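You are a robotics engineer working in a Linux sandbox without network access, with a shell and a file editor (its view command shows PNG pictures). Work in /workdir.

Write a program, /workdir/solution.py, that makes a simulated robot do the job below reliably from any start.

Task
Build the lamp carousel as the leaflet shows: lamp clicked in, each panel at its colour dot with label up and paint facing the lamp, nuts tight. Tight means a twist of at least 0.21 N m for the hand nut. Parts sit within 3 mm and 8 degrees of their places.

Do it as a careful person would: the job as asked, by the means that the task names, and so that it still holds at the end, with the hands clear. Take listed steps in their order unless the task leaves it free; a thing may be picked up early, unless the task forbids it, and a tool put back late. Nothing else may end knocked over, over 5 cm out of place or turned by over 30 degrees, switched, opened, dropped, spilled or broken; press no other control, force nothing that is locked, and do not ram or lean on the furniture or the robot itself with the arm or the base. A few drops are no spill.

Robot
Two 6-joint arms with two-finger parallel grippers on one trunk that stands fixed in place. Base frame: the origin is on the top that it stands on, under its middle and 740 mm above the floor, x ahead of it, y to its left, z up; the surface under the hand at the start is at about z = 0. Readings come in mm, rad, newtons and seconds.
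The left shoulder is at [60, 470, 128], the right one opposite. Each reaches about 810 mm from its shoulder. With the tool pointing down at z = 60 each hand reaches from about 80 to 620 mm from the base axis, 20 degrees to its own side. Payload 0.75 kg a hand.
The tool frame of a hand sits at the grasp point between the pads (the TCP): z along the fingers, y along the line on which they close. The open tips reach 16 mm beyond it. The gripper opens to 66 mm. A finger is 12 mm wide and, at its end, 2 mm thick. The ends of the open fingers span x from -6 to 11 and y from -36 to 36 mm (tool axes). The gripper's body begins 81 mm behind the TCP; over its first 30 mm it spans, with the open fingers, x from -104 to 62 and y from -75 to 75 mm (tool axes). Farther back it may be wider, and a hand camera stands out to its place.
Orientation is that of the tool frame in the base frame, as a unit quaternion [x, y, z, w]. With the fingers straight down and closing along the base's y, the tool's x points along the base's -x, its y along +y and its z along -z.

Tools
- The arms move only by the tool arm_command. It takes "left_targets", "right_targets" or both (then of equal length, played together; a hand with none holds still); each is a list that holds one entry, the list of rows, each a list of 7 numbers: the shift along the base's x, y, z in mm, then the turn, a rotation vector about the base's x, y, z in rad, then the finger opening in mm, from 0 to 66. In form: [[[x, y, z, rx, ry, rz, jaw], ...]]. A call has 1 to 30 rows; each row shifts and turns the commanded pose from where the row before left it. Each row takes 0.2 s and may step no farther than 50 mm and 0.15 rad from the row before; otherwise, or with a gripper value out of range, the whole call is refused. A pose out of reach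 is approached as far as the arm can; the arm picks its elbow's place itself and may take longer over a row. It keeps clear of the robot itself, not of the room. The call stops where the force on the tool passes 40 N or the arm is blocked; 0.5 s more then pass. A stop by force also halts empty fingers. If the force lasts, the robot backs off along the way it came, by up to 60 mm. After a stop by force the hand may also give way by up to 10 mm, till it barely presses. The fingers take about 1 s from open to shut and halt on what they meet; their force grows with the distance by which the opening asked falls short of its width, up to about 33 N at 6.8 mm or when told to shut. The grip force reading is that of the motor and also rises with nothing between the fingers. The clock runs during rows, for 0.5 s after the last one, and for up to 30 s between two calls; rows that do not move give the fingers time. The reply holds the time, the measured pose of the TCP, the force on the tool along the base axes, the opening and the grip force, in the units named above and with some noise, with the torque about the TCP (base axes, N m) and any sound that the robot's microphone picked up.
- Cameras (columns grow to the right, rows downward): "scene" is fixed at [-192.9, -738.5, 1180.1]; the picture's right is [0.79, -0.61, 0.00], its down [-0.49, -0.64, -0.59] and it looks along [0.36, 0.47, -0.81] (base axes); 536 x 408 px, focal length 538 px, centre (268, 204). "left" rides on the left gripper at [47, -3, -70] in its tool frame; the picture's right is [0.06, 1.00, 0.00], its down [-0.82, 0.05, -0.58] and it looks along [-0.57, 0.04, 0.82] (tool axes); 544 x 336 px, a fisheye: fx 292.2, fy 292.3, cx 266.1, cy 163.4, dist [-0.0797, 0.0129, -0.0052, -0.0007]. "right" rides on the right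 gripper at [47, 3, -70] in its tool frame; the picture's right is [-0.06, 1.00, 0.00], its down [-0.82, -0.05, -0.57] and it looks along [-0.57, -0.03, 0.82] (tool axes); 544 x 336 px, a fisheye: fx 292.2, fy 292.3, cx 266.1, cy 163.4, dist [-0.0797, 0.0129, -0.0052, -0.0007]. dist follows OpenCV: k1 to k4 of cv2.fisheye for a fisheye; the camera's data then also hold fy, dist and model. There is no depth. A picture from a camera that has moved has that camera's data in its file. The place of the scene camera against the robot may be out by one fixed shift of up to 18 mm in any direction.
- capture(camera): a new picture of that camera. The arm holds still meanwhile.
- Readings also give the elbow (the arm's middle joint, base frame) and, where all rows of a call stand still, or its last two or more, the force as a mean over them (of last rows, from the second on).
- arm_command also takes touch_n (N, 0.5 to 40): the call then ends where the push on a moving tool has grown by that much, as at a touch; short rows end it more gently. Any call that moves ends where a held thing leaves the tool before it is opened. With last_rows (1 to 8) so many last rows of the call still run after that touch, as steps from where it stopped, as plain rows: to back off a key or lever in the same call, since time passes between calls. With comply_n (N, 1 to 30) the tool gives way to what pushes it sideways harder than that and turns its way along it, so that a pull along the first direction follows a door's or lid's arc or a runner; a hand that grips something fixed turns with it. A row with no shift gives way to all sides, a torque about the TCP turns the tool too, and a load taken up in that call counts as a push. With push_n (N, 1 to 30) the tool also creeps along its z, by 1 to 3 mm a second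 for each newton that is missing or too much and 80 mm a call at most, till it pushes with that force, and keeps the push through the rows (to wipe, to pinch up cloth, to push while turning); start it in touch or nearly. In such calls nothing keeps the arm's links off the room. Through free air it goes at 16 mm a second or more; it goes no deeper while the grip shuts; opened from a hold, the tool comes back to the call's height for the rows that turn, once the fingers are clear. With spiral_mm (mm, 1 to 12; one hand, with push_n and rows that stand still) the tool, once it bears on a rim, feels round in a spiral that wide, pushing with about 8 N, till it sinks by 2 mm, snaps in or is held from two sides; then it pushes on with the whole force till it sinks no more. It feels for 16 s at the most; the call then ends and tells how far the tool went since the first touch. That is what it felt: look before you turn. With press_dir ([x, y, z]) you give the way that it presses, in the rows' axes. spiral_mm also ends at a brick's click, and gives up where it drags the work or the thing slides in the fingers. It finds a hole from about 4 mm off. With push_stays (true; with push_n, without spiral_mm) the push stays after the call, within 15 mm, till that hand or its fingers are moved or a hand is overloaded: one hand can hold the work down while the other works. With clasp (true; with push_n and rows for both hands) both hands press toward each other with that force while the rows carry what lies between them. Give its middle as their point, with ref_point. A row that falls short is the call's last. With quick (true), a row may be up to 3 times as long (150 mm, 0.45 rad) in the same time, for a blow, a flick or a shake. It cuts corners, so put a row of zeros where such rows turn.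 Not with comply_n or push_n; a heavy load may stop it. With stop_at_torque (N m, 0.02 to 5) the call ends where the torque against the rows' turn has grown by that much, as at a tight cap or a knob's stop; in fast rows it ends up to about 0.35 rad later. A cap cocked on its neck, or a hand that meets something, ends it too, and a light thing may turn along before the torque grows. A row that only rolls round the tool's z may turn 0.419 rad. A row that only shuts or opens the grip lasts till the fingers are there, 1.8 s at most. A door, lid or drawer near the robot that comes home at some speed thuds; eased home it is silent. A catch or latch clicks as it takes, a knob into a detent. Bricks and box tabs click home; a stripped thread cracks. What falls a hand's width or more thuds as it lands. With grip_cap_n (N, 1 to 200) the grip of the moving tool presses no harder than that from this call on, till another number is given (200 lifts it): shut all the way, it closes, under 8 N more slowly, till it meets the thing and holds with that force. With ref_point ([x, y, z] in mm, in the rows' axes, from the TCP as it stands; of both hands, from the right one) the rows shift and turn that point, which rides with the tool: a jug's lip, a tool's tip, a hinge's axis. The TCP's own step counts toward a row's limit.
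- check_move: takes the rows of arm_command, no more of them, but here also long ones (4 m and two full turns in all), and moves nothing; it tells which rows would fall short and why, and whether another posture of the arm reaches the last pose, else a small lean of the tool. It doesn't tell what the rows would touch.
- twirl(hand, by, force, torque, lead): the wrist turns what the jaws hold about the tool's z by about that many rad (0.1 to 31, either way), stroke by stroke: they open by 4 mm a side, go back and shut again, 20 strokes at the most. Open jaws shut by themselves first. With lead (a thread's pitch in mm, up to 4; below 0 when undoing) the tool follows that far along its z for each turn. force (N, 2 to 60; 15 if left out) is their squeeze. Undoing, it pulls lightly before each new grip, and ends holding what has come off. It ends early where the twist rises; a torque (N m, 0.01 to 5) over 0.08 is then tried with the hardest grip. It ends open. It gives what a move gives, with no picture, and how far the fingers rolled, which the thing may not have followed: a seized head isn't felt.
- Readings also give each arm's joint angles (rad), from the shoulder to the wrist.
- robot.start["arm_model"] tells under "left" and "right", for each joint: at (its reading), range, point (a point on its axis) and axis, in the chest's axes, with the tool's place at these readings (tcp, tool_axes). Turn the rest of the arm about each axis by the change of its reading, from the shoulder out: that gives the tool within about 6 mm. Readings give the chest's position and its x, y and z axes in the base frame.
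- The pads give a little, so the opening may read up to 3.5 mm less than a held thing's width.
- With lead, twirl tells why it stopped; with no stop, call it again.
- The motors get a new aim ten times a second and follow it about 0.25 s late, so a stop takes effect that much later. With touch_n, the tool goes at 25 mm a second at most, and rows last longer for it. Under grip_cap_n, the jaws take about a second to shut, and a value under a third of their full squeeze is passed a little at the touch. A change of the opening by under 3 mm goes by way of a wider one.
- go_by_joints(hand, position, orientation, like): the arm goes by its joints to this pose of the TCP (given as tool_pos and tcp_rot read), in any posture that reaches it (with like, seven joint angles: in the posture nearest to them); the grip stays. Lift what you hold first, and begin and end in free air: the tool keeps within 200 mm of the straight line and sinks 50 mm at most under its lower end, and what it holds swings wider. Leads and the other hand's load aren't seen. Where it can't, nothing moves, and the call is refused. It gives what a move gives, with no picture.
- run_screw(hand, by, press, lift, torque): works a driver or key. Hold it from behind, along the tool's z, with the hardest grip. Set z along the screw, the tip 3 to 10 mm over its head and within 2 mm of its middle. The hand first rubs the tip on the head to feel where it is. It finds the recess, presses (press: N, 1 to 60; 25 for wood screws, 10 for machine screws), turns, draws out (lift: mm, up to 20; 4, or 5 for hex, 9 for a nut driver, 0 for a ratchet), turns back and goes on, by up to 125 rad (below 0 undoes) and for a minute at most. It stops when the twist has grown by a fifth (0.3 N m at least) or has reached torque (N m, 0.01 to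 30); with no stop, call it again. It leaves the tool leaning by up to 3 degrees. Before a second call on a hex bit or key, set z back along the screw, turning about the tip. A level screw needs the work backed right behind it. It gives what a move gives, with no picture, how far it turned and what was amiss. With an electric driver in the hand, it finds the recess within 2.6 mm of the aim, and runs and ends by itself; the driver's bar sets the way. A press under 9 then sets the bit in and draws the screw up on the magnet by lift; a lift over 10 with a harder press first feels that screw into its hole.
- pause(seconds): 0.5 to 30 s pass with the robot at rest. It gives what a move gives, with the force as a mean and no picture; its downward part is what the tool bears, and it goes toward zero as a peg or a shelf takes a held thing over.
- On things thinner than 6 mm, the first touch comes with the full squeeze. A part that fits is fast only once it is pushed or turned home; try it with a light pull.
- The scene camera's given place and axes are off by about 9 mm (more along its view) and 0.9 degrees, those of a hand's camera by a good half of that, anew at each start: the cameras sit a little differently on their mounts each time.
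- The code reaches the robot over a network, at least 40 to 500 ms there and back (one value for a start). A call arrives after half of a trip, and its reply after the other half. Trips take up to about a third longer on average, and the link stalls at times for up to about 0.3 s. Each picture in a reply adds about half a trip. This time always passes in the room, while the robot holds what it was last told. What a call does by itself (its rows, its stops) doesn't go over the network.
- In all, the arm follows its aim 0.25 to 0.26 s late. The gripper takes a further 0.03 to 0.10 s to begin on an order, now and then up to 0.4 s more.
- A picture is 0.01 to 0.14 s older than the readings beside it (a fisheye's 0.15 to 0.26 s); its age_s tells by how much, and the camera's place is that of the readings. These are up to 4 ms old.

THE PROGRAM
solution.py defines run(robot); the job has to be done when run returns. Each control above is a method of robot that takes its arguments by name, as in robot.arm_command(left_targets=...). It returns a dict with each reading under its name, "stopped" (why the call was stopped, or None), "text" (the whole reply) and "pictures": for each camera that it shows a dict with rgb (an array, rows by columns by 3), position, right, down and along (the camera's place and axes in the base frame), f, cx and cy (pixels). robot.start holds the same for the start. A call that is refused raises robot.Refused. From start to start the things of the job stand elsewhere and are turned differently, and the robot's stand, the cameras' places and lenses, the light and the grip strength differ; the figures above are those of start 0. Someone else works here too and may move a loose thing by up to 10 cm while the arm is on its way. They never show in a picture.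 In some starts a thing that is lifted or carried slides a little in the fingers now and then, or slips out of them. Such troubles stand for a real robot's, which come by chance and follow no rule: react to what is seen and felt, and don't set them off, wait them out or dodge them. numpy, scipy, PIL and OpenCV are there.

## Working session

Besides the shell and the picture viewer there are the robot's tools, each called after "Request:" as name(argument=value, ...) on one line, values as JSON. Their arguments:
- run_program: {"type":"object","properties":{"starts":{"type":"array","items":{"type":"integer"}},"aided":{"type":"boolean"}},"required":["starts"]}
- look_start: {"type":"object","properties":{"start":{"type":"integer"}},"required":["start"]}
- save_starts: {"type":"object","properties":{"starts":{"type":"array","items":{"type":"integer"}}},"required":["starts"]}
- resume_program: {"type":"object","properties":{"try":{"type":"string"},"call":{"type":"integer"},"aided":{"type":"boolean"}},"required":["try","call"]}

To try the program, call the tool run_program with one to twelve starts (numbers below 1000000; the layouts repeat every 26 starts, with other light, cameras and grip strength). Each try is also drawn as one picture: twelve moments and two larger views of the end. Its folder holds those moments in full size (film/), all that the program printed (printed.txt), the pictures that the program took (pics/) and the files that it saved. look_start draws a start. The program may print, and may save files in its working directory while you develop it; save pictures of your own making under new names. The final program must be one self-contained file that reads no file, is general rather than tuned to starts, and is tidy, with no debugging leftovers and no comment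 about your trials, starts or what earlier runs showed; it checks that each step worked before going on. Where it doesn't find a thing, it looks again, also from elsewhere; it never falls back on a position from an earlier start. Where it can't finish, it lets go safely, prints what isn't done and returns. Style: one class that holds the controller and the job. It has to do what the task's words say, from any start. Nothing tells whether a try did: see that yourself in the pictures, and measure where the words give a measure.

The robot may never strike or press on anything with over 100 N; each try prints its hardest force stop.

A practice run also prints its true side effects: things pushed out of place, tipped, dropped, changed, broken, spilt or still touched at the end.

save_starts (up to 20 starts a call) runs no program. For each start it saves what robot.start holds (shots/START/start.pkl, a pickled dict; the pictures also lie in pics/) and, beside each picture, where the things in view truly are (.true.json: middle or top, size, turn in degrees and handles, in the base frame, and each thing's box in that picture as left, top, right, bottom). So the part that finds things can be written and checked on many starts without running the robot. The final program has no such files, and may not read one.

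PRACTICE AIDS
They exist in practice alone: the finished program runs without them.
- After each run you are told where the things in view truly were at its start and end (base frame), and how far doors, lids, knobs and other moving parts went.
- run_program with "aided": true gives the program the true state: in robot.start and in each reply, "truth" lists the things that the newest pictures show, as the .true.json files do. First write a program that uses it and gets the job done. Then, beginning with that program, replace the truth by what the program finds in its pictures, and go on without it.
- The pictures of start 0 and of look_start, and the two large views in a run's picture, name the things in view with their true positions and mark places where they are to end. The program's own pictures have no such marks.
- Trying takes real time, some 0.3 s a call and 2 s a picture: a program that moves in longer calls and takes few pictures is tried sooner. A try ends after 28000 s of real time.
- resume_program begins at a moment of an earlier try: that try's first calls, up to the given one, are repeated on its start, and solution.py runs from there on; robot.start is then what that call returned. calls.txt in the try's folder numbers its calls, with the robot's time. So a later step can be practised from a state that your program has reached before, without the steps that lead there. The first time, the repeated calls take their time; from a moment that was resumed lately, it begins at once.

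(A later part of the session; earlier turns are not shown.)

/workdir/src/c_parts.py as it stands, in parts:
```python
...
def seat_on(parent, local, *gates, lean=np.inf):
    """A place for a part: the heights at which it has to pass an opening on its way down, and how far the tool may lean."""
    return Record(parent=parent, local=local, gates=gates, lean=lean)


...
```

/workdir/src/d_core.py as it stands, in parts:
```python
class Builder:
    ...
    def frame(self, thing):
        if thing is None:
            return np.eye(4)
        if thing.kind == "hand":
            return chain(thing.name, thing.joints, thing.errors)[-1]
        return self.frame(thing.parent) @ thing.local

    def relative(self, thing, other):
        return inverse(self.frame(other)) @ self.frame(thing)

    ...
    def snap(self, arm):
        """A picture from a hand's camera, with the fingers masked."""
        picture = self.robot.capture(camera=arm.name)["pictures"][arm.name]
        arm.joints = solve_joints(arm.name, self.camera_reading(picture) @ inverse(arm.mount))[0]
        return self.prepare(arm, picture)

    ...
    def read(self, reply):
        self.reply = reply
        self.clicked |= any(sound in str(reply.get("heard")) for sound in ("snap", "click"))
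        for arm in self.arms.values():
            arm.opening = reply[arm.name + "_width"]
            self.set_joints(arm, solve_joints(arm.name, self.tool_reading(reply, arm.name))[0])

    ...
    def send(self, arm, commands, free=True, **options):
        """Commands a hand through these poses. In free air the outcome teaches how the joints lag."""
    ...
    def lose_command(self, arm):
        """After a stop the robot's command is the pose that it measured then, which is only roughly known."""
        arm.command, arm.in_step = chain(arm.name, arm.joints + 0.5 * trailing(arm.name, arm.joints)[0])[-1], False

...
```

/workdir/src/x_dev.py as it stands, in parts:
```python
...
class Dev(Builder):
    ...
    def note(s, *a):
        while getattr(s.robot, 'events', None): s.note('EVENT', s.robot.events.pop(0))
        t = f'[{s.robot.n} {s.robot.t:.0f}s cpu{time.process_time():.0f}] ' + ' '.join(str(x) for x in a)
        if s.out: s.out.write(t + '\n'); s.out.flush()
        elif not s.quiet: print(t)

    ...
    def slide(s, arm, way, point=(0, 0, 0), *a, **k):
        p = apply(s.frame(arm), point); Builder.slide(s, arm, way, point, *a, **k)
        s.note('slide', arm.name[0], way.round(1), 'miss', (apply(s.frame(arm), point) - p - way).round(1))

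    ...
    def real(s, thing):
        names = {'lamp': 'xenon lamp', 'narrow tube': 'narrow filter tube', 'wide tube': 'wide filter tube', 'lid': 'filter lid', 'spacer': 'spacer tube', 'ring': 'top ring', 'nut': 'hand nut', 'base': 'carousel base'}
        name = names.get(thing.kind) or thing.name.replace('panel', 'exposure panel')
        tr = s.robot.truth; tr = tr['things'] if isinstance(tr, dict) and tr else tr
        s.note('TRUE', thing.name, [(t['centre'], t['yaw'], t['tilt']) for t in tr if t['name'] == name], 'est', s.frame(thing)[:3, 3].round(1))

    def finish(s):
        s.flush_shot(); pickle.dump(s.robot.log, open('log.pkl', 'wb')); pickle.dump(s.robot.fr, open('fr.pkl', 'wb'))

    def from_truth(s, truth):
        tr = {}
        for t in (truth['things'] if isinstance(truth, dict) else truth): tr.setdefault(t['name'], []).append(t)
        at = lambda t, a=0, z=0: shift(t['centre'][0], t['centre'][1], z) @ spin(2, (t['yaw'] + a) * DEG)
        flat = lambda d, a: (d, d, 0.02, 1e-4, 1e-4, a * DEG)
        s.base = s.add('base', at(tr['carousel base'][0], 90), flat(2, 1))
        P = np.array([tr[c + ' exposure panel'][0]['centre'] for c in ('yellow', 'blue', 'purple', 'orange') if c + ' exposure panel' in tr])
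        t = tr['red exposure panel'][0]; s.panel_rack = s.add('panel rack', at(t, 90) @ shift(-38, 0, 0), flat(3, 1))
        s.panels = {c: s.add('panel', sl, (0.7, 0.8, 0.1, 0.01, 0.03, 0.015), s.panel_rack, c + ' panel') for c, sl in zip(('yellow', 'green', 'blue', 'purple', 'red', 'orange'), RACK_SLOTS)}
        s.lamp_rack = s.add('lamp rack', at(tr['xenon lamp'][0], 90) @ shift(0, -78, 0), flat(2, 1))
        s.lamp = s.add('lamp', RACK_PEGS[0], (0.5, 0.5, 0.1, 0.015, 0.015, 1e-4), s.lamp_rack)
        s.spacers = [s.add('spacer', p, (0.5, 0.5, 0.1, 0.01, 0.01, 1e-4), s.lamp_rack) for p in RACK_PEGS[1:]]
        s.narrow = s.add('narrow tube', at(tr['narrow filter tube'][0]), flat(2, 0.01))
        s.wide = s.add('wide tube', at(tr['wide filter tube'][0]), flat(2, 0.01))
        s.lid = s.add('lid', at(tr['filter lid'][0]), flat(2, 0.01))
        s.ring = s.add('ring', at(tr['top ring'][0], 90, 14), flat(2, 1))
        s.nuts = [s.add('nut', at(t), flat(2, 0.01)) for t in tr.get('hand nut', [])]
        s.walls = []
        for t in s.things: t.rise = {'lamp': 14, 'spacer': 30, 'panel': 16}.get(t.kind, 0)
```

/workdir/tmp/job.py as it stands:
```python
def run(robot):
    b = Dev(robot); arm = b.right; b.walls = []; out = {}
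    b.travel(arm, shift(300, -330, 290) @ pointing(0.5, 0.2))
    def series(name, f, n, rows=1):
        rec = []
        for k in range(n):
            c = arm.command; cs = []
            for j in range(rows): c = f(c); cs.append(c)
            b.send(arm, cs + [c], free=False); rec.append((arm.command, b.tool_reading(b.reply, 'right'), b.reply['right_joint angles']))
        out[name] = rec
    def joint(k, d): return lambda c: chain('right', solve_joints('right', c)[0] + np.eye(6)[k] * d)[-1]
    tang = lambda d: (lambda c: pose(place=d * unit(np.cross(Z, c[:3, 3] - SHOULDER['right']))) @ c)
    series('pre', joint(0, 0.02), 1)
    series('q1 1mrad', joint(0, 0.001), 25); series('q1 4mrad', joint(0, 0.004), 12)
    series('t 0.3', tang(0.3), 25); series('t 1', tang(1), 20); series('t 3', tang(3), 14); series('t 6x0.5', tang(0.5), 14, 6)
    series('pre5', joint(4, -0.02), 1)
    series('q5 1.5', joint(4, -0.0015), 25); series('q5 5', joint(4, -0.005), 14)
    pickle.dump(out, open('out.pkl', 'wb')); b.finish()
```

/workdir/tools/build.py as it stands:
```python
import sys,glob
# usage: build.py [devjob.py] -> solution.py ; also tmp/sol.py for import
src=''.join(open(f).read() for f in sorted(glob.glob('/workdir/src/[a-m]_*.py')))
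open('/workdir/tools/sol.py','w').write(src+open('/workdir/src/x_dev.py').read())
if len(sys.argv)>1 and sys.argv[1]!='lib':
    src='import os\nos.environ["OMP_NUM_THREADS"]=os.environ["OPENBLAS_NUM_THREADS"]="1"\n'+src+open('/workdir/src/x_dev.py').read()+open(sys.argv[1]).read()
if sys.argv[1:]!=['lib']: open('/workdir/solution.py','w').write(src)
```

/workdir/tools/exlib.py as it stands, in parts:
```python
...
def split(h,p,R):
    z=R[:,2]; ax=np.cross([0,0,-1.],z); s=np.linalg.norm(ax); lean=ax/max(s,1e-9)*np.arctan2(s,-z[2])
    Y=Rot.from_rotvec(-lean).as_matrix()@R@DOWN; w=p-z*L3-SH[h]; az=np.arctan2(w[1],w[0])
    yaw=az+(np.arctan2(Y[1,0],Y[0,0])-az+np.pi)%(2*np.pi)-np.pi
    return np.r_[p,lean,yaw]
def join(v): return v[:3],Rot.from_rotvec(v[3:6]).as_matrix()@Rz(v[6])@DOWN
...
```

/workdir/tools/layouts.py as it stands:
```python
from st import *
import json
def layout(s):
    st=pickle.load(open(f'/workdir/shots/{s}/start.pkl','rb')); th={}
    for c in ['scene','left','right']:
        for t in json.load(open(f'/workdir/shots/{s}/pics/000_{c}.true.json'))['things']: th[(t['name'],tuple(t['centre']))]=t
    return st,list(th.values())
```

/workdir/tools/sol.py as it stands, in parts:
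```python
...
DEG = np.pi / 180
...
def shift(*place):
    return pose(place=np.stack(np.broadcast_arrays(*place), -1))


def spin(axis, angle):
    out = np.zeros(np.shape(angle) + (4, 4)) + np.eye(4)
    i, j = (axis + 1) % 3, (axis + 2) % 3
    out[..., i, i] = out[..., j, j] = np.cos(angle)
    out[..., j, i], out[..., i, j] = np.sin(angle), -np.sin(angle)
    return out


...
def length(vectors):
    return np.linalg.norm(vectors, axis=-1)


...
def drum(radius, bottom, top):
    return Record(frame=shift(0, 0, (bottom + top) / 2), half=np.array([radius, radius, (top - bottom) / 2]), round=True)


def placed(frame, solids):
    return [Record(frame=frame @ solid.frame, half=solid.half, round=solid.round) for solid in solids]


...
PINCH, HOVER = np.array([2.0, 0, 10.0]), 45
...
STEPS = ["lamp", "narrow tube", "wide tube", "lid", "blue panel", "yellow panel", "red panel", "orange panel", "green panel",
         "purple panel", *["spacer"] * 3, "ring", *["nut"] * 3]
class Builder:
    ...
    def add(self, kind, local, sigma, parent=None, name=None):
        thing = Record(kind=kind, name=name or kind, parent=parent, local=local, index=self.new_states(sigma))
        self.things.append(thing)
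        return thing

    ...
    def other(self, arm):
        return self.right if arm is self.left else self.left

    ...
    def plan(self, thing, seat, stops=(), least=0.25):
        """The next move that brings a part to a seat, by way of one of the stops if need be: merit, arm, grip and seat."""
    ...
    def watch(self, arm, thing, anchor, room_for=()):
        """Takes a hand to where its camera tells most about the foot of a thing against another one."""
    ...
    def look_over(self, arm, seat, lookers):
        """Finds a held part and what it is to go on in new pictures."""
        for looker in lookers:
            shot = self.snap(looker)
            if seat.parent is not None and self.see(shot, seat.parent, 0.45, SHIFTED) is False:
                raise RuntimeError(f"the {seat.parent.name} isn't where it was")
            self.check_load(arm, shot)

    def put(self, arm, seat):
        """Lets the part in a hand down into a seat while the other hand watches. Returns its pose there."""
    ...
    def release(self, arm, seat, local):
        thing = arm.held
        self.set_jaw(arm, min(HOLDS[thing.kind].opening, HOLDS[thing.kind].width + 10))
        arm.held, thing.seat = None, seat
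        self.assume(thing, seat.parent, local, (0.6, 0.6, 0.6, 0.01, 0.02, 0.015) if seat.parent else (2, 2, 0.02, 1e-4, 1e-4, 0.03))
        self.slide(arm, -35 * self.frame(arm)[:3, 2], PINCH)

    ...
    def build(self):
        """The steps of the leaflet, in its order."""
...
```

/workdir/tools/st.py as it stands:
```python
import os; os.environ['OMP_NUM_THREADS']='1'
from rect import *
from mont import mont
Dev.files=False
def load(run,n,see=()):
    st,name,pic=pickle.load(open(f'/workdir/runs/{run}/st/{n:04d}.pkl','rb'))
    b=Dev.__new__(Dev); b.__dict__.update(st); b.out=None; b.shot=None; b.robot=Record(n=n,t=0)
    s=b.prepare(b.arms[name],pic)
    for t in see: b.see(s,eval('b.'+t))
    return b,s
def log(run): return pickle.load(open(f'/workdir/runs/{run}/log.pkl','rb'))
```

```bash
cd /workdir; cat > tmp/common.py <<'E'

def layout_of(robot):
    import json, glob
    tr = robot.start['truth']; tr = tr['things'] if isinstance(tr, dict) else tr
    B = [t for t in tr if t['name'] == 'carousel base'][0]['centre'][:2]; R = [t for t in tr if t['name'] == 'top ring'][0]['centre'][:2]
    return int(np.argmin(length(np.array(LAYOUTS) - (B + R))))


def dev_run(robot, job, cls=None):
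    b = (cls or Dev)(robot); pickle.dump(robot.start, open('start.pkl', 'wb'))
    try: job(b)
    except Exception as e:
        b.note(traceback.format_exc()); print('FAILED', repr(e))
    print('left to do', b.to_do, 'calls', b.robot.n, 'cpu', round(time.process_time()))
    b.finish()
E
python3 - <<'E' >> tmp/common.py
import sys; sys.path.insert(0,'/workdir/tools')
from layouts import *
o=[]
for s in range(26):
    st,tr=layout(s); o.append([t for t in tr if t['name']=='carousel base'][0]['centre'][:2]+[t for t in tr if t['name']=='top ring'][0]['centre'][:2])
print('LAYOUTS =',o)
E
cat > tmp/j.py <<'E'

class Try(Dev):
    count = 0
    def is_down(s, arm, local, seat):
        return True if arm.held.kind == 'nut' else Dev.is_down(s, arm, local, seat)

    def lower(s, arm, local, seat, gate, end):
        return Dev.lower(s, arm, local, seat, gate, end) or arm.held.kind == 'nut'

    def tell(s, tag, arm, thing):
        r = s.reply
        s.note(tag, 'nut', s.relative(thing, s.base)[:3, 3].round(1), 'tcp', r[arm.name + '_tool_pos'], 'F', r[arm.name + '_contact_force'], 'T', r[arm.name + '_torque'], 'w', r[arm.name + '_width'], 'q', arm.joints,
               [l for l in r['text'].split('\n') if not l.startswith(('left_', 'right_', 'chest', 'truth'))][:6] if tag == 'TWIRL' else '')
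        s.snap(s.other(arm)); s.real(thing)

    def screw_on(s, arm, seat):
        thing, helper = arm.held, s.other(arm); s.count += 1
        local = s.put(arm, seat_on(s.base, seat.local @ shift(0, 0, 4), 5))
        s.look_over(arm, seat, [helper]); s.tell('ON', arm, thing)
        sweep = placed(s.frame(arm), [drum(135, -250, -40)])
        s.watch(helper, thing, s.base, sweep)
        if s.count != 2:
            for a in (-1.0, 2.5):
                s.send(arm, [arm.command @ spin(2, a * (k + 1) / 10) for k in range(10)], free=False); s.tell(f'ROLL {a}', arm, thing)
            s.slide(arm, 4 * Z, PINCH, free=False); s.tell('PULL', arm, thing)
            s.slide(arm, -5 * Z, PINCH, free=False); s.tell('BACK', arm, thing)
        for j in range(3):
            r = s.robot.twirl(hand=arm.name, by=31, force=15, torque=0.28, lead=1.25)
            s.read(r); s.tell('TWIRL', arm, thing)
            if r['stopped']: break
        s.lose_command(arm)
        s.release(arm, seat, local @ shift(0, 0, -4))
        s.snap(helper); s.snap(arm); s.real(thing)


def run(robot):
    k = layout_of(robot)
    def job(b):
        if k in (0, 3, 6): b.to_do = STEPS[:5] + ['stop']; b.fit_alike = None
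        elif k in (4, 8, 15): b.to_do = STEPS[5:10] + ['stop']; b.fit_alike = None
        else: b.to_do = STEPS[10:]
        b.build()
    dev_run(robot, job, Try)
E
cat tmp/common.py tmp/j.py > tmp/job.py; python3 tools/build.py tmp/job.py
cat > tmp/feas.py <<'E'
import sys; sys.path.insert(0,'/workdir/tools')
from layouts import *
Dev.quiet=True
for s in range(int(sys.argv[1]),26,2):
    st,tr=layout(s); b=Dev(Record(start=st))
    try: b.from_truth(tr)
    except KeyError as e: print(s,'missing',e); continue
    for c,p in b.panels.items(): p.name=c+' panel'
    for xy in [(150,-230),(110,-190),(190,-190)][:3-len(b.nuts)]: b.add('nut',shift(*xy,0),np.ones(6))
    for t in b.things: t.seat=seat_on(t.parent,t.local,{'lamp': 14, 'spacer': 30, 'panel': 16}.get(t.kind, 0))
    t0=time.time(); out=[]
    def carry(thing,seat,stops):
        m=b.plan(thing,seat,stops); out.append(thing.name[:3]+f":{m.arm.name[0].upper()}{round(np.arccos(-m.grip[2,2]*.99999)/DEG)}({m.merit:.2f})")
        thing.parent,thing.local,thing.seat=m.seat.parent,m.seat.local,m.seat
    b.carry=carry; b.survey=lambda:None
    try: b.build()
    except RuntimeError as e: out.append(str(e))
    print(s,f'{time.time()-t0:.0f}s',' '.join(out).replace('(0.','(.'),flush=True)
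E
sed -i "s/RACK_SLOTS)}/RACK_SLOTS)}/" src/x_dev.py; (python3 tmp/feas.py 0 > tmp/f0.txt & python3 tmp/feas.py 1 > tmp/f1.txt; wait); cat tmp/f0.txt tmp/f1.txt | sort -n
```

```text
0 7s lam:R0(1.00) nar:R8(.98) wid:R8(.98) lid:R0(.39) blu:L0(.98) yel:L0(.97) red:L32(.29) ora:L0(.90) gre:L0(.83) pur:L10(.74) spa:R32(.32) spa:R16(.49) spa:R0(.66) rin:L0(.87) nut:R4(.15) nut:L0(.24) nut:R0(.22) nut:R0(.26)
1 7s lam:R0(1.00) nar:R16(.92) wid:R16(.92) lid:R0(.39) blu:L0(.97) yel:L16(.80) red:L0(.46) red:R0(.76) ora:L0(.89) gre:L0(.90) pur:L16(.75) spa:R40(.25) spa:R24(.47) spa:R0(.64) rin:L0(.87) nut:L4(.08) nut:R4(.16) nut:R0(.29)
2 7s lam:R0(1.00) nar:R8(.98) wid:R8(.98) lid:R0(.40) blu:L0(.99) yel:L8(.56) red:L0(.48) red:R0(.79) ora:L0(.90) gre:L0(.44) pur:L20(.67) spa:R32(.31) spa:R16(.56) spa:R0(.67) rin:L0(.87) nut:R4(.11) nut:L0(.19) nut:R0(.28) nut:R0(.29)
3 7s lam:R0(1.00) nar:R8(.96) wid:R8(.96) lid:R0(.38) blu:L0(.99) yel:L16(.80) red:L0(.47) red:R0(.79) ora:L0(.90) gre:L0(.81) pur:L24(.66) spa:R32(.29) spa:R16(.53) spa:R0(.67) rin:L0(.87) nut:L12(.09) nut:L4(.14) nut:R0(.24) nut:R0(.29)
4 8s lam:R0(1.00) nar:R16(.92) wid:R16(.91) lid:R0(.40) blu:L0(.99) yel:L16(.89) red:L0(.43) red:R10(.68) ora:L0(.90) gre:L0(.79) pur:L20(.66) spa:R40(.23) spa:R16(.48) spa:R0(.64) rin:L0(.87) nut:R0(.09) nut:L4(.15) nut:R0(.20) nut:R0(.29)
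5 7s lam:R0(1.00) nar:R16(.92) wid:R16(.92) lid:R0(.40) blu:L0(.98) yel:L8(.93) red:L0(.47) red:R0(.79) ora:L0(.90) gre:L0(.83) pur:L16(.75) spa:R40(.25) spa:R24(.47) spa:R0(.65) rin:L0(.87) nut:R0(.13) nut:L0(.22) nut:R4(.16) nut:R0(.29)
6 8s lam:R8(.98) nar:R24(.83) wid:R24(.83) lid:R8(.36) blu:L0(.84) yel:L0(.97) red:L0(1.00) ora:L20(.46) gre:L10(.74) pur:L8(.93) spa:R40(.26) spa:R32(.32) spa:R16(.59) rin:L0(.88) nut:R0(.16) nut:L0(.29) nut:R0(.15) nut:L0(.25) nut:R0(.24)
7 7s lam:R0(1.00) nar:R8(.98) wid:R8(.98) lid:R0(.40) blu:L0(.98) yel:L8(.94) red:L0(.50) red:R0(.84) ora:L0(.89) gre:L0(.81) pur:L16(.69) spa:R24(.35) spa:R16(.56) spa:R0(.66) rin:L0(.87) nut:R4(.14) nut:L0(.23) nut:R0(.29) nut:R0(.29)
8 7s lam:R0(1.00) nar:L24(.83) wid:R8(.98) lid:R0(.40) blu:L0(.84) yel:L0(.96) red:L8(.97) ora:L8(.64) gre:L24(.21) gre:R0(.97) pur:L24(.33) spa:R24(.35) spa:R24(.47) spa:R0(.65) rin:L0(.88) nut:R0(.15) nut:L0(.25) nut:R4(.14) nut:R0(.29)
9 7s lam:R0(1.00) nar:L16(.92) wid:R8(.94) lid:R0(.40) blu:L0(.99) yel:L8(.95) red:L0(.47) red:R0(.78) ora:L0(.90) gre:L0(.80) pur:L16(.71) spa:R32(.28) spa:R16(.53) spa:R0(.67) rin:L0(.87) nut:R4(.15) nut:L0(.25) nut:R0(.24) nut:R0(.28)
10 9s lam:R0(.98) nar:R16(.92) wid:R16(.92) lid:R8(.35) blu:L0(.99) yel:L16(.91) red:L20(.40) red:R0(.91) ora:L0(.92) gre:L20(.51) pur:L20(.67) spa:R40(.22) spa:R24(.47) spa:R0(.62) rin:L0(.87) nut:R4(.11) nut:L0(.19) nut:R0(.15) nut:L0(.25) nut:R0(.29)
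11 9s lam:R8(.98) nar:R16(.92) wid:R16(.92) lid:R8(.36) blu:L0(.99) yel:L0(.98) red:L16(.67) ora:L0(.90) gre:L0(.80) pur:L0(.85) spa:R40(.26) spa:R24(.39) spa:R0(.61) rin:L0(.87) nut:R0(.11) nut:L0(.19) nut:R0(.11) nut:L0(.19) nut:R0(.29)
12 8s lam:R0(.98) nar:R16(.79) wid:R16(.92) lid:R8(.36) blu:L0(.99) yel:L8(.87) red:L0(.46) red:R0(.77) ora:L0(.91) gre:L0(.82) pur:L16(.75) spa:R40(.22) spa:R24(.47) spa:R0(.62) rin:L0(.87) nut:R4(.11) nut:L0(.19) nut:R0(.15) nut:L0(.25) nut:R0(.29)
13 6s lam:R16(.92) nar:R24(.83) wid:R24(.83) lid:R16(.29) blu:L0(.99) yel:L0(.75) red:L0(.47) red:R0(.91) ora:L0(.92) gre:L20(.50) pur:L0(.78) spa:R32(.20) spa:L16(.35) spa:R32(.33) spa:R16(.58) rin:L0(.87) nut:R0(.29) nut:L0(.29) nut:R0(.15) nut:L0(.25)
14 6s lam:R0(1.00) nar:R8(.98) wid:R8(.98) lid:R0(.40) blu:L8(.97) yel:L24(.74) red:L0(.48) red:R0(.81) ora:L0(.91) gre:L20(.26) pur:L40(.36) spa:R32(.30) spa:R8(.57) spa:R0(.68) rin:L0(.86) nut:R8(.04) nut:R0(.29) nut:R0(.29)
15 7s lam:R0(1.00) nar:R8(.95) wid:R8(.96) lid:R0(.40) blu:R24(.48) yel:L8(.46) yel:R0(.87) red:L24(.67) ora:L24(.66) gre:L8(.94) pur:L8(.79) spa:R40(.14) spa:R8(.57) spa:R0(.58) rin:L16(.71) nut:R0(.00) nut:L12(.01) nut:R0(.29) nut:R0(.29)
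16 9s lam:R8(.98) nar:R16(.92) wid:R16(.92) lid:R8(.35) blu:L0(.98) yel:L16(.76) red:L0(.48) red:R0(.79) ora:L0(.90) gre:L0(.79) pur:L30(.56) spa:R24(.18) spa:L24(.30) spa:R24(.47) spa:R16(.57) rin:L0(.87) nut:R4(.05) nut:L4(.09) nut:R0(.19) nut:R0(.29)
17 9s lam:R8(.98) nar:R16(.92) wid:R16(.92) lid:R8(.36) blu:L0(.99) yel:L16(.82) red:L20(.39) red:R0(.92) ora:L0(.92) gre:L20(.58) pur:L20(.66) spa:R40(.21) spa:R24(.47) spa:R0(.61) rin:L0(.87) nut:R16(.06) nut:L4(.11) nut:R0(.18) nut:L0(.29) nut:R0(.29)
18 10s lam:R0(1.00) nar:R16(.92) wid:R16(.68) lid:R0(.39) blu:L0(.98) yel:L8(.87) red:L16(.41) red:R0(.92) ora:L0(.89) gre:L0(.85) pur:L16(.70) spa:R40(.23) spa:R24(.47) spa:R0(.64) rin:L0(.87) nut:R4(.12) nut:L0(.20) nut:R0(.17) nut:R0(.29)
19 9s lam:R0(1.00) nar:R16(.92) wid:R16(.75) lid:R0(.40) blu:L0(.99) yel:L16(.89) red:L0(.48) red:R0(.80) ora:L0(.92) gre:L0(.60) pur:L16(.72) spa:R32(.29) spa:R24(.47) spa:R0(.67) rin:L0(.87) nut:R12(.09) nut:L4(.16) nut:R4(.17) nut:R0(.19)
20 8s lam:R8(.98) nar:R16(.92) wid:R16(.92) lid:R8(.36) blu:L0(.99) yel:L24(.78) red:L0(.46) red:R0(.76) ora:L0(.91) gre:L0(.73) pur:L24(.57) spa:R40(.19) spa:R24(.47) spa:R0(.59) rin:L0(.87) nut:R4(.03) nut:L8(.04) nut:R0(.18) nut:R0(.29)
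21 8s lam:R0(.98) nar:R16(.92) wid:R16(.92) lid:R8(.36) blu:L0(.99) yel:L16(.90) red:L0(.46) red:R0(.77) ora:L0(.91) gre:L0(.56) pur:L16(.72) spa:R40(.22) spa:R24(.47) spa:R0(.62) rin:L0(.87) nut:R4(.11) nut:L0(.19) nut:R0(.29) nut:R16(.10) nut:L0(.29)
22 7s lam:R0(1.00) nar:R8(.98) wid:R10(.72) lid:R0(.40) blu:L20(.62) yel:L0(.79) red:L0(.92) ora:L16(.55) ora:R8(.96) gre:L16(.90) pur:L0(.99) spa:R40(.23) spa:R16(.56) spa:R0(.66) rin:L0(.88) nut:R0(.15) nut:L0(.25) nut:R0(.29) nut:R0(.27)
23 7s lam:R0(1.00) nar:R8(.98) wid:R8(.98) lid:R0(.39) blu:L0(.98) yel:L8(.94) red:L0(.44) red:R0(.73) ora:L0(.89) gre:L0(.80) pur:L20(.66) spa:R32(.28) spa:R16(.56) spa:R0(.67) rin:L0(.87) nut:R4(.14) nut:L0(.23) nut:R0(.29) nut:R0(.24)
24 6s lam:R0(1.00) nar:R0(1.00) wid:R0(1.00) lid:R0(.40) blu:L16(.89) yel:L32(.28) red:R32(.27) ora:L20(.69) gre:L16(.64) pur:L40(.13) spa:R24(.39) spa:R0(.63) spa:R0(.68) rin:L16(.71) nut:R0(.22) nut:R0(.29) nut:R0(.29)
25 8s lam:R16(.92) nar:L16(.92) wid:R24(.83) lid:R16(.31) blu:L10(.72) yel:L20(.63) red:L0(.92) ora:L8(.46) ora:R24(.72) gre:L8(.96) pur:L0(.99) spa:L40(.23) spa:R24(.34) spa:R16(.58) rin:L0(.88) nut:R8(.03) nut:R0(.29) nut:L0(.25)
```

```bash
cd /workdir; cp -r src bak/src_1
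```

```text
(no output)
```

Request:
run_program(starts=[26,29,32,30,34,41,27,40,43,46,28,33], aided=true)

```text
start 26: the simulator could not run this start; take another

start 29: the simulator could not run this start; take another

start 32: the simulator could not run this start; take another

start 30: the simulator could not run this start; take another

start 34: the program ran to its end; ended at 643 s after 225 calls; force stops 0; side effects: none; picture: runs/019_start34/film.png
truly, at the start (base frame, mm): carousel base middle [261.0, -25.0, 77.0], turned 0.0 degrees; red exposure panel middle [267.0, 302.0, 68.0], turned -71.0 degrees; yellow exposure panel middle [175.0, 336.0, 68.0], turned -71.0 degrees; blue exposure panel middle [215.0, 219.0, 68.0], turned -71.0 degrees; orange exposure panel middle [287.0, 243.0, 68.0], turned -71.0 degrees; green exposure panel middle [199.0, 279.0, 68.0], turned -71.0 degrees; purple exposure panel middle [247.0, 361.0, 68.0], turned -71.0 degrees; narrow filter tube middle [452.0, 55.0, 57.0], turned 78.0 degrees; wide filter tube middle [55.0, -111.0, 57.0], turned 53.0 degrees; filter lid middle [442.0, -104.0, 9.0], turned 51.0 degrees; spacer tube middle [365.0, -272.0, 67.0], turned -104.0 degrees; spacer tube middle [353.0, -322.0, 67.0], turned -104.0 degrees; spacer tube middle [340.0, -373.0, 67.0], turned -104.0 degrees; top ring middle [485.0, 308.0, 17.0], turned -83.0 degrees; xenon lamp middle [378.0, -221.0, 69.0], turned -104.0 degrees; hand nut middle [126.0, -199.0, 8.0], turned -13.0 degrees
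truly, at the end (base frame, mm): carousel base middle [261.0, -25.0, 77.0], turned 0.0 degrees; red exposure panel middle [329.0, 14.0, 76.0], turned -61.0 degrees; yellow exposure panel middle [261.0, 52.0, 76.0], turned 0.0 degrees; blue exposure panel middle [211.0, 222.0, 68.0], turned -71.0 degrees; orange exposure panel middle [194.0, -65.0, 76.0], turned 120.0 degrees; green exposure panel middle [262.0, -103.0, 76.0], turned -180.0 degrees; purple exposure panel middle [330.0, -64.0, 76.0], turned -120.0 degrees; narrow filter tube middle [452.0, 55.0, 57.0], turned 78.0 degrees; wide filter tube middle [55.0, -111.0, 57.0], turned 53.0 degrees; filter lid middle [442.0, -104.0, 9.0], turned 51.0 degrees; spacer tube middle [365.0, -272.0, 67.0], turned -104.0 degrees; spacer tube middle [353.0, -322.0, 67.0], turned -104.0 degrees; spacer tube middle [340.0, -373.0, 67.0], turned -104.0 degrees; top ring middle [485.0, 308.0, 17.0], turned -83.0 degrees; xenon lamp middle [378.0, -221.0, 69.0], turned -104.0 degrees; hand nut middle [126.0, -199.0, 8.0], turned -13.0 degrees
Trying again: the left arm has no free way.
FAILED TypeError("'NoneType' object is not callable")
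left to do ['stop'] calls 225 cpu 133

start 41: the program ran to its end; ended at 723 s after 251 calls; force stops 0; side effects: none; picture: runs/019_start41/film.png
truly, at the start (base frame, mm): carousel base middle [346.0, -65.0, 77.0], turned 172.0 degrees; red exposure panel middle [295.0, 198.0, 68.0], turned -96.0 degrees; yellow exposure panel middle [226.0, 267.0, 68.0], turned -96.0 degrees; blue exposure panel middle [213.0, 144.0, 68.0], turned -96.0 degrees; orange exposure panel middle [289.0, 136.0, 68.0], turned -96.0 degrees; green exposure panel middle [224.0, 205.0, 68.0], turned -96.0 degrees; purple exposure panel middle [301.0, 259.0, 68.0], turned -96.0 degrees; narrow filter tube middle [221.0, -449.0, 57.0], turned -77.0 degrees; wide filter tube middle [248.0, -379.0, 57.0], turned 96.0 degrees; filter lid middle [444.0, -342.0, 9.0], turned 32.0 degrees; spacer tube middle [335.0, -332.0, 67.0], turned -76.0 degrees; spacer tube middle [347.0, -382.0, 67.0], turned -76.0 degrees; spacer tube middle [359.0, -433.0, 67.0], turned -76.0 degrees; top ring middle [496.0, 228.0, 17.0], turned -95.0 degrees; xenon lamp middle [323.0, -281.0, 69.0], turned -76.0 degrees; hand nut middle [258.0, -234.0, 8.0], turned 83.0 degrees
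truly, at the end (base frame, mm): carousel base middle [346.0, -65.0, 77.0], turned 172.0 degrees; red exposure panel middle [276.0, -93.0, 76.0], turned 112.0 degrees; yellow exposure panel middle [336.0, -143.0, 76.0], turned 172.0 degrees; blue exposure panel middle [212.0, 145.0, 68.0], turned -96.0 degrees; orange exposure panel middle [416.0, -37.0, 76.0], turned -68.0 degrees; green exposure panel middle [356.0, 12.0, 76.0], turned -8.0 degrees; purple exposure panel middle [285.0, -17.0, 76.0], turned 52.0 degrees; narrow filter tube middle [221.0, -449.0, 57.0], turned -77.0 degrees; wide filter tube middle [248.0, -379.0, 57.0], turned 96.0 degrees; filter lid middle [444.0, -342.0, 9.0], turned 32.0 degrees; spacer tube middle [335.0, -332.0, 67.0], turned -76.0 degrees; spacer tube middle [347.0, -382.0, 67.0], turned -76.0 degrees; spacer tube middle [359.0, -433.0, 67.0], turned -76.0 degrees; top ring middle [496.0, 228.0, 17.0], turned -95.0 degrees; xenon lamp middle [323.0, -281.0, 69.0], turned -76.0 degrees; hand nut middle [258.0, -234.0, 8.0], turned 83.0 degrees
Trying again: the left arm has no free way.
Trying again: the right arm has no free way.
FAILED TypeError("'NoneType' object is not callable")
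left to do ['stop'] calls 251 cpu 141

start 27: the simulator could not run this start; take another

start 40: the program ran to its end; ended at 151 s after 40 calls; force stops 0; side effects: none; picture: runs/019_start40/film.png
truly, at the start (base frame, mm): carousel base middle [287.0, -61.0, 77.0], turned -86.0 degrees; red exposure panel middle [213.0, 221.0, 68.0], turned -60.0 degrees; yellow exposure panel middle [116.0, 237.0, 68.0], turned -60.0 degrees; blue exposure panel middle [177.0, 130.0, 68.0], turned -60.0 degrees; orange exposure panel middle [244.0, 167.0, 68.0], turned -60.0 degrees; green exposure panel middle [150.0, 186.0, 68.0], turned -60.0 degrees; purple exposure panel middle [182.0, 275.0, 68.0], turned -60.0 degrees; narrow filter tube middle [259.0, -503.0, 57.0], turned -62.0 degrees; wide filter tube middle [471.0, -444.0, 57.0], turned -123.0 degrees; filter lid middle [179.0, -298.0, 9.0], turned -10.0 degrees; spacer tube middle [387.0, -271.0, 67.0], turned -86.0 degrees; spacer tube middle [391.0, -323.0, 67.0], turned -86.0 degrees; spacer tube middle [395.0, -375.0, 67.0], turned -86.0 degrees; top ring middle [439.0, 222.0, 17.0], turned -80.0 degrees; xenon lamp middle [384.0, -219.0, 69.0], turned -86.0 degrees; hand nut middle [102.0, -166.0, 8.0], turned -23.0 degrees
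truly, at the end (base frame, mm): carousel base middle [287.0, -61.0, 77.0], turned -86.0 degrees; red exposure panel middle [213.0, 221.0, 68.0], turned -60.0 degrees; yellow exposure panel middle [116.0, 237.0, 68.0], turned -60.0 degrees; blue exposure panel middle [177.0, 130.0, 68.0], turned -60.0 degrees; orange exposure panel middle [244.0, 167.0, 68.0], turned -60.0 degrees; green exposure panel middle [150.0, 186.0, 68.0], turned -60.0 degrees; purple exposure panel middle [182.0, 275.0, 68.0], turned -60.0 degrees; narrow filter tube middle [259.0, -503.0, 57.0], turned -62.0 degrees; wide filter tube middle [471.0, -444.0, 57.0], turned -123.0 degrees; filter lid middle [179.0, -298.0, 9.0], turned -10.0 degrees; spacer tube middle [387.0, -271.0, 67.0], turned -86.0 degrees; spacer tube middle [391.0, -323.0, 67.0], turned -86.0 degrees; spacer tube middle [395.0, -375.0, 67.0], turned -86.0 degrees; top ring middle [439.0, 222.0, 17.0], turned -80.0 degrees; xenon lamp middle [384.0, -219.0, 69.0], turned -86.0 degrees; hand nut middle [102.0, -166.0, 8.0], turned -23.0 degrees
FAILED RuntimeError("couldn't tell the panels apart")
left to do ['spacer', 'spacer', 'spacer', 'ring', 'nut', 'nut', 'nut'] calls 40 cpu 65

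start 43: the program ran to its end; ended at 1055 s after 371 calls; force stops 0; side effects: none; picture: runs/019_start43/film.png
truly, at the start (base frame, mm): carousel base middle [304.0, -8.0, 77.0], turned -91.0 degrees; red exposure panel middle [265.0, 242.0, 68.0], turned -68.0 degrees; yellow exposure panel middle [171.0, 271.0, 68.0], turned -68.0 degrees; blue exposure panel middle [217.0, 156.0, 68.0], turned -68.0 degrees; orange exposure panel middle [288.0, 184.0, 68.0], turned -68.0 degrees; green exposure panel middle [198.0, 215.0, 68.0], turned -68.0 degrees; purple exposure panel middle [241.0, 299.0, 68.0], turned -68.0 degrees; narrow filter tube middle [147.0, -71.0, 57.0], turned 73.0 degrees; wide filter tube middle [31.0, -197.0, 57.0], turned -42.0 degrees; filter lid middle [165.0, -222.0, 9.0], turned -63.0 degrees; spacer tube middle [387.0, -236.0, 67.0], turned -93.0 degrees; spacer tube middle [384.0, -288.0, 67.0], turned -93.0 degrees; spacer tube middle [381.0, -339.0, 67.0], turned -93.0 degrees; top ring middle [478.0, 291.0, 17.0], turned -92.0 degrees; xenon lamp middle [390.0, -184.0, 69.0], turned -93.0 degrees; hand nut middle [280.0, -193.0, 8.0], turned 121.0 degrees
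truly, at the end (base frame, mm): carousel base middle [308.0, -8.0, 77.0], turned -94.0 degrees; red exposure panel middle [265.0, 242.0, 68.0], turned -68.0 degrees; yellow exposure panel middle [171.0, 271.0, 68.0], turned -68.0 degrees; blue exposure panel middle [217.0, 156.0, 68.0], turned -68.0 degrees; orange exposure panel middle [288.0, 184.0, 68.0], turned -68.0 degrees; green exposure panel middle [198.0, 215.0, 68.0], turned -68.0 degrees; purple exposure panel middle [241.0, 299.0, 68.0], turned -68.0 degrees; narrow filter tube middle [147.0, -71.0, 57.0], turned 73.0 degrees; wide filter tube middle [31.0, -197.0, 57.0], turned -42.0 degrees; filter lid middle [165.0, -222.0, 9.0], turned -63.0 degrees; spacer tube middle [232.0, 45.0, 77.0], turned -42.0 degrees; spacer tube middle [392.0, 33.0, 77.0], turned -33.0 degrees; top ring middle [309.0, -7.0, 141.0], turned -94.0 degrees; xenon lamp middle [389.0, -184.0, 69.0], turned -94.0 degrees; hand nut middle [392.0, 33.0, 159.0], turned 94.0 degrees; hand nut middle [288.0, -287.0, 8.0], turned -31.0 degrees
Trying again: the left arm stopped: out of reach.
Trying again: the left arm stopped: stopped in row 1 (left hand): the held thing left the tool; the commanded pose is now the measured one.
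Trying again: the left arm stopped: out of reach.
Trying again: no grip brings the nut to its place.
Trying again: no grip brings the nut to its place.
Trying again: no grip brings the nut to its place.
Trying again: no grip brings the nut to its place.
FAILED RuntimeError('gave up on the nut')
left to do ['nut', 'nut', 'nut'] calls 371 cpu 182

start 46: the simulator could not run this start; take another

start 28: the simulator could not run this start; take another

start 33: the simulator could not run this start; take another
```

```bash
cd /workdir/runs; ls -d 019* ; for d in 019*; do echo $d $(ls $d | tr '\n' ' ') $(tail -1 $d/dev.txt | cut -c1-100); done; free -m; df -h . | tail -1; du -sh .; ls -la --time-style=full-iso 019_start4*/dev.txt 019_start34/dev.txt
```

```text
019_start26
019_start27
019_start28
019_start29
019_start30
019_start32
019_start33
019_start34
019_start40
019_start41
019_start43
019_start46
019_start26 dev.txt ov pics printed.txt solution.py st start.pkl [22 59s cpu60] r sees panel rack n78 sh1.00 sur0.3 [-0.7 0.6 0.7] [0.1 0. 0. ] sg [2.5 1.8 2.2]
019_start27 dev.txt ov pics printed.txt solution.py st start.pkl [20 48s cpu4] travel r [ 330. -260. 330.] q [ 0.76 -0.04 1.29 -0.18 1.84 -1.91] miss [ 0.6 -0.1
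019_start28 dev.txt ov pics printed.txt solution.py st start.pkl [22 54s cpu50] r sees base n227 sh0.76 sur0.6 [ 0.3 0.7 -0.1] [-0. 0. -0.1] sg [1.7 1.6 1.3] [
019_start29 dev.txt ov pics printed.txt solution.py st start.pkl [22 56s cpu64] r sees wide tube n100 sh0.99 sur3.2 [ 0.6 -1.4 -0. ] [ 0.2 -0.1 0. ] sg [1.6 1.7 1
019_start30 dev.txt ov pics printed.txt solution.py st start.pkl [22 52s cpu51] r sees base n197 sh0.67 sur1.4 [-0.4 0.3 0.5] [0.2 0.2 0.1] sg [1.7 1.7 1.3] [0.3
019_start32 dev.txt ov pics printed.txt solution.py st start.pkl [22 55s cpu53] l sees ring n43 sh0.93 sur5.1 [-1. 1.9 -1.3] [-0. 0.2 0.4] sg [1.7 1.6 1.2] [0
019_start33 dev.txt ov pics printed.txt solution.py st start.pkl [11 25s cpu4] travel l [330. 260. 330.] q [-0.76 -0.05 1.29 0.18 1.84 1.91] miss [-0. -0.7 -1.
019_start34 calls.txt dev.txt film film.png fr.pkl log.pkl ov pics printed.txt solution.py st start.pkl
019_start40 calls.txt dev.txt film film.png fr.pkl log.pkl ov pics printed.txt solution.py st start.pkl
019_start41 calls.txt dev.txt film film.png fr.pkl log.pkl ov pics printed.txt solution.py st start.pkl
019_start43 calls.txt dev.txt film film.png fr.pkl log.pkl ov pics printed.txt solution.py st start.pkl
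019_start46 dev.txt ov pics printed.txt solution.py st start.pkl [22 55s cpu18] r sees lamp rack n99 sh0.93 sur0.3 [-0.4 0.6 0.4] [ 0.1 0. -0. ] sg [1.5 1.6 1.
               total        used        free      shared  buff/cache   available
Mem:            3987         281        3810          13          38        3705
Swap:              0           0           0
/dev/vda        252G  4.0G   78G   5% /
2.5G	.
-rw-r--r-- 1 agent agent 49272 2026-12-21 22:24:41.423453246 +0000 019_start34/dev.txt
-rw-r--r-- 1 agent agent 13673 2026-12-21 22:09:47.307407194 +0000 019_start40/dev.txt
-rw-r--r-- 1 agent agent 55232 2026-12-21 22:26:13.383457983 +0000 019_start41/dev.txt
-rw-r--r-- 1 agent agent 90967 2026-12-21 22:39:17.507498370 +0000 019_start43/dev.txt
-rw-r--r-- 1 agent agent  6071 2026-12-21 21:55:59.095364535 +0000 019_start46/dev.txt
```

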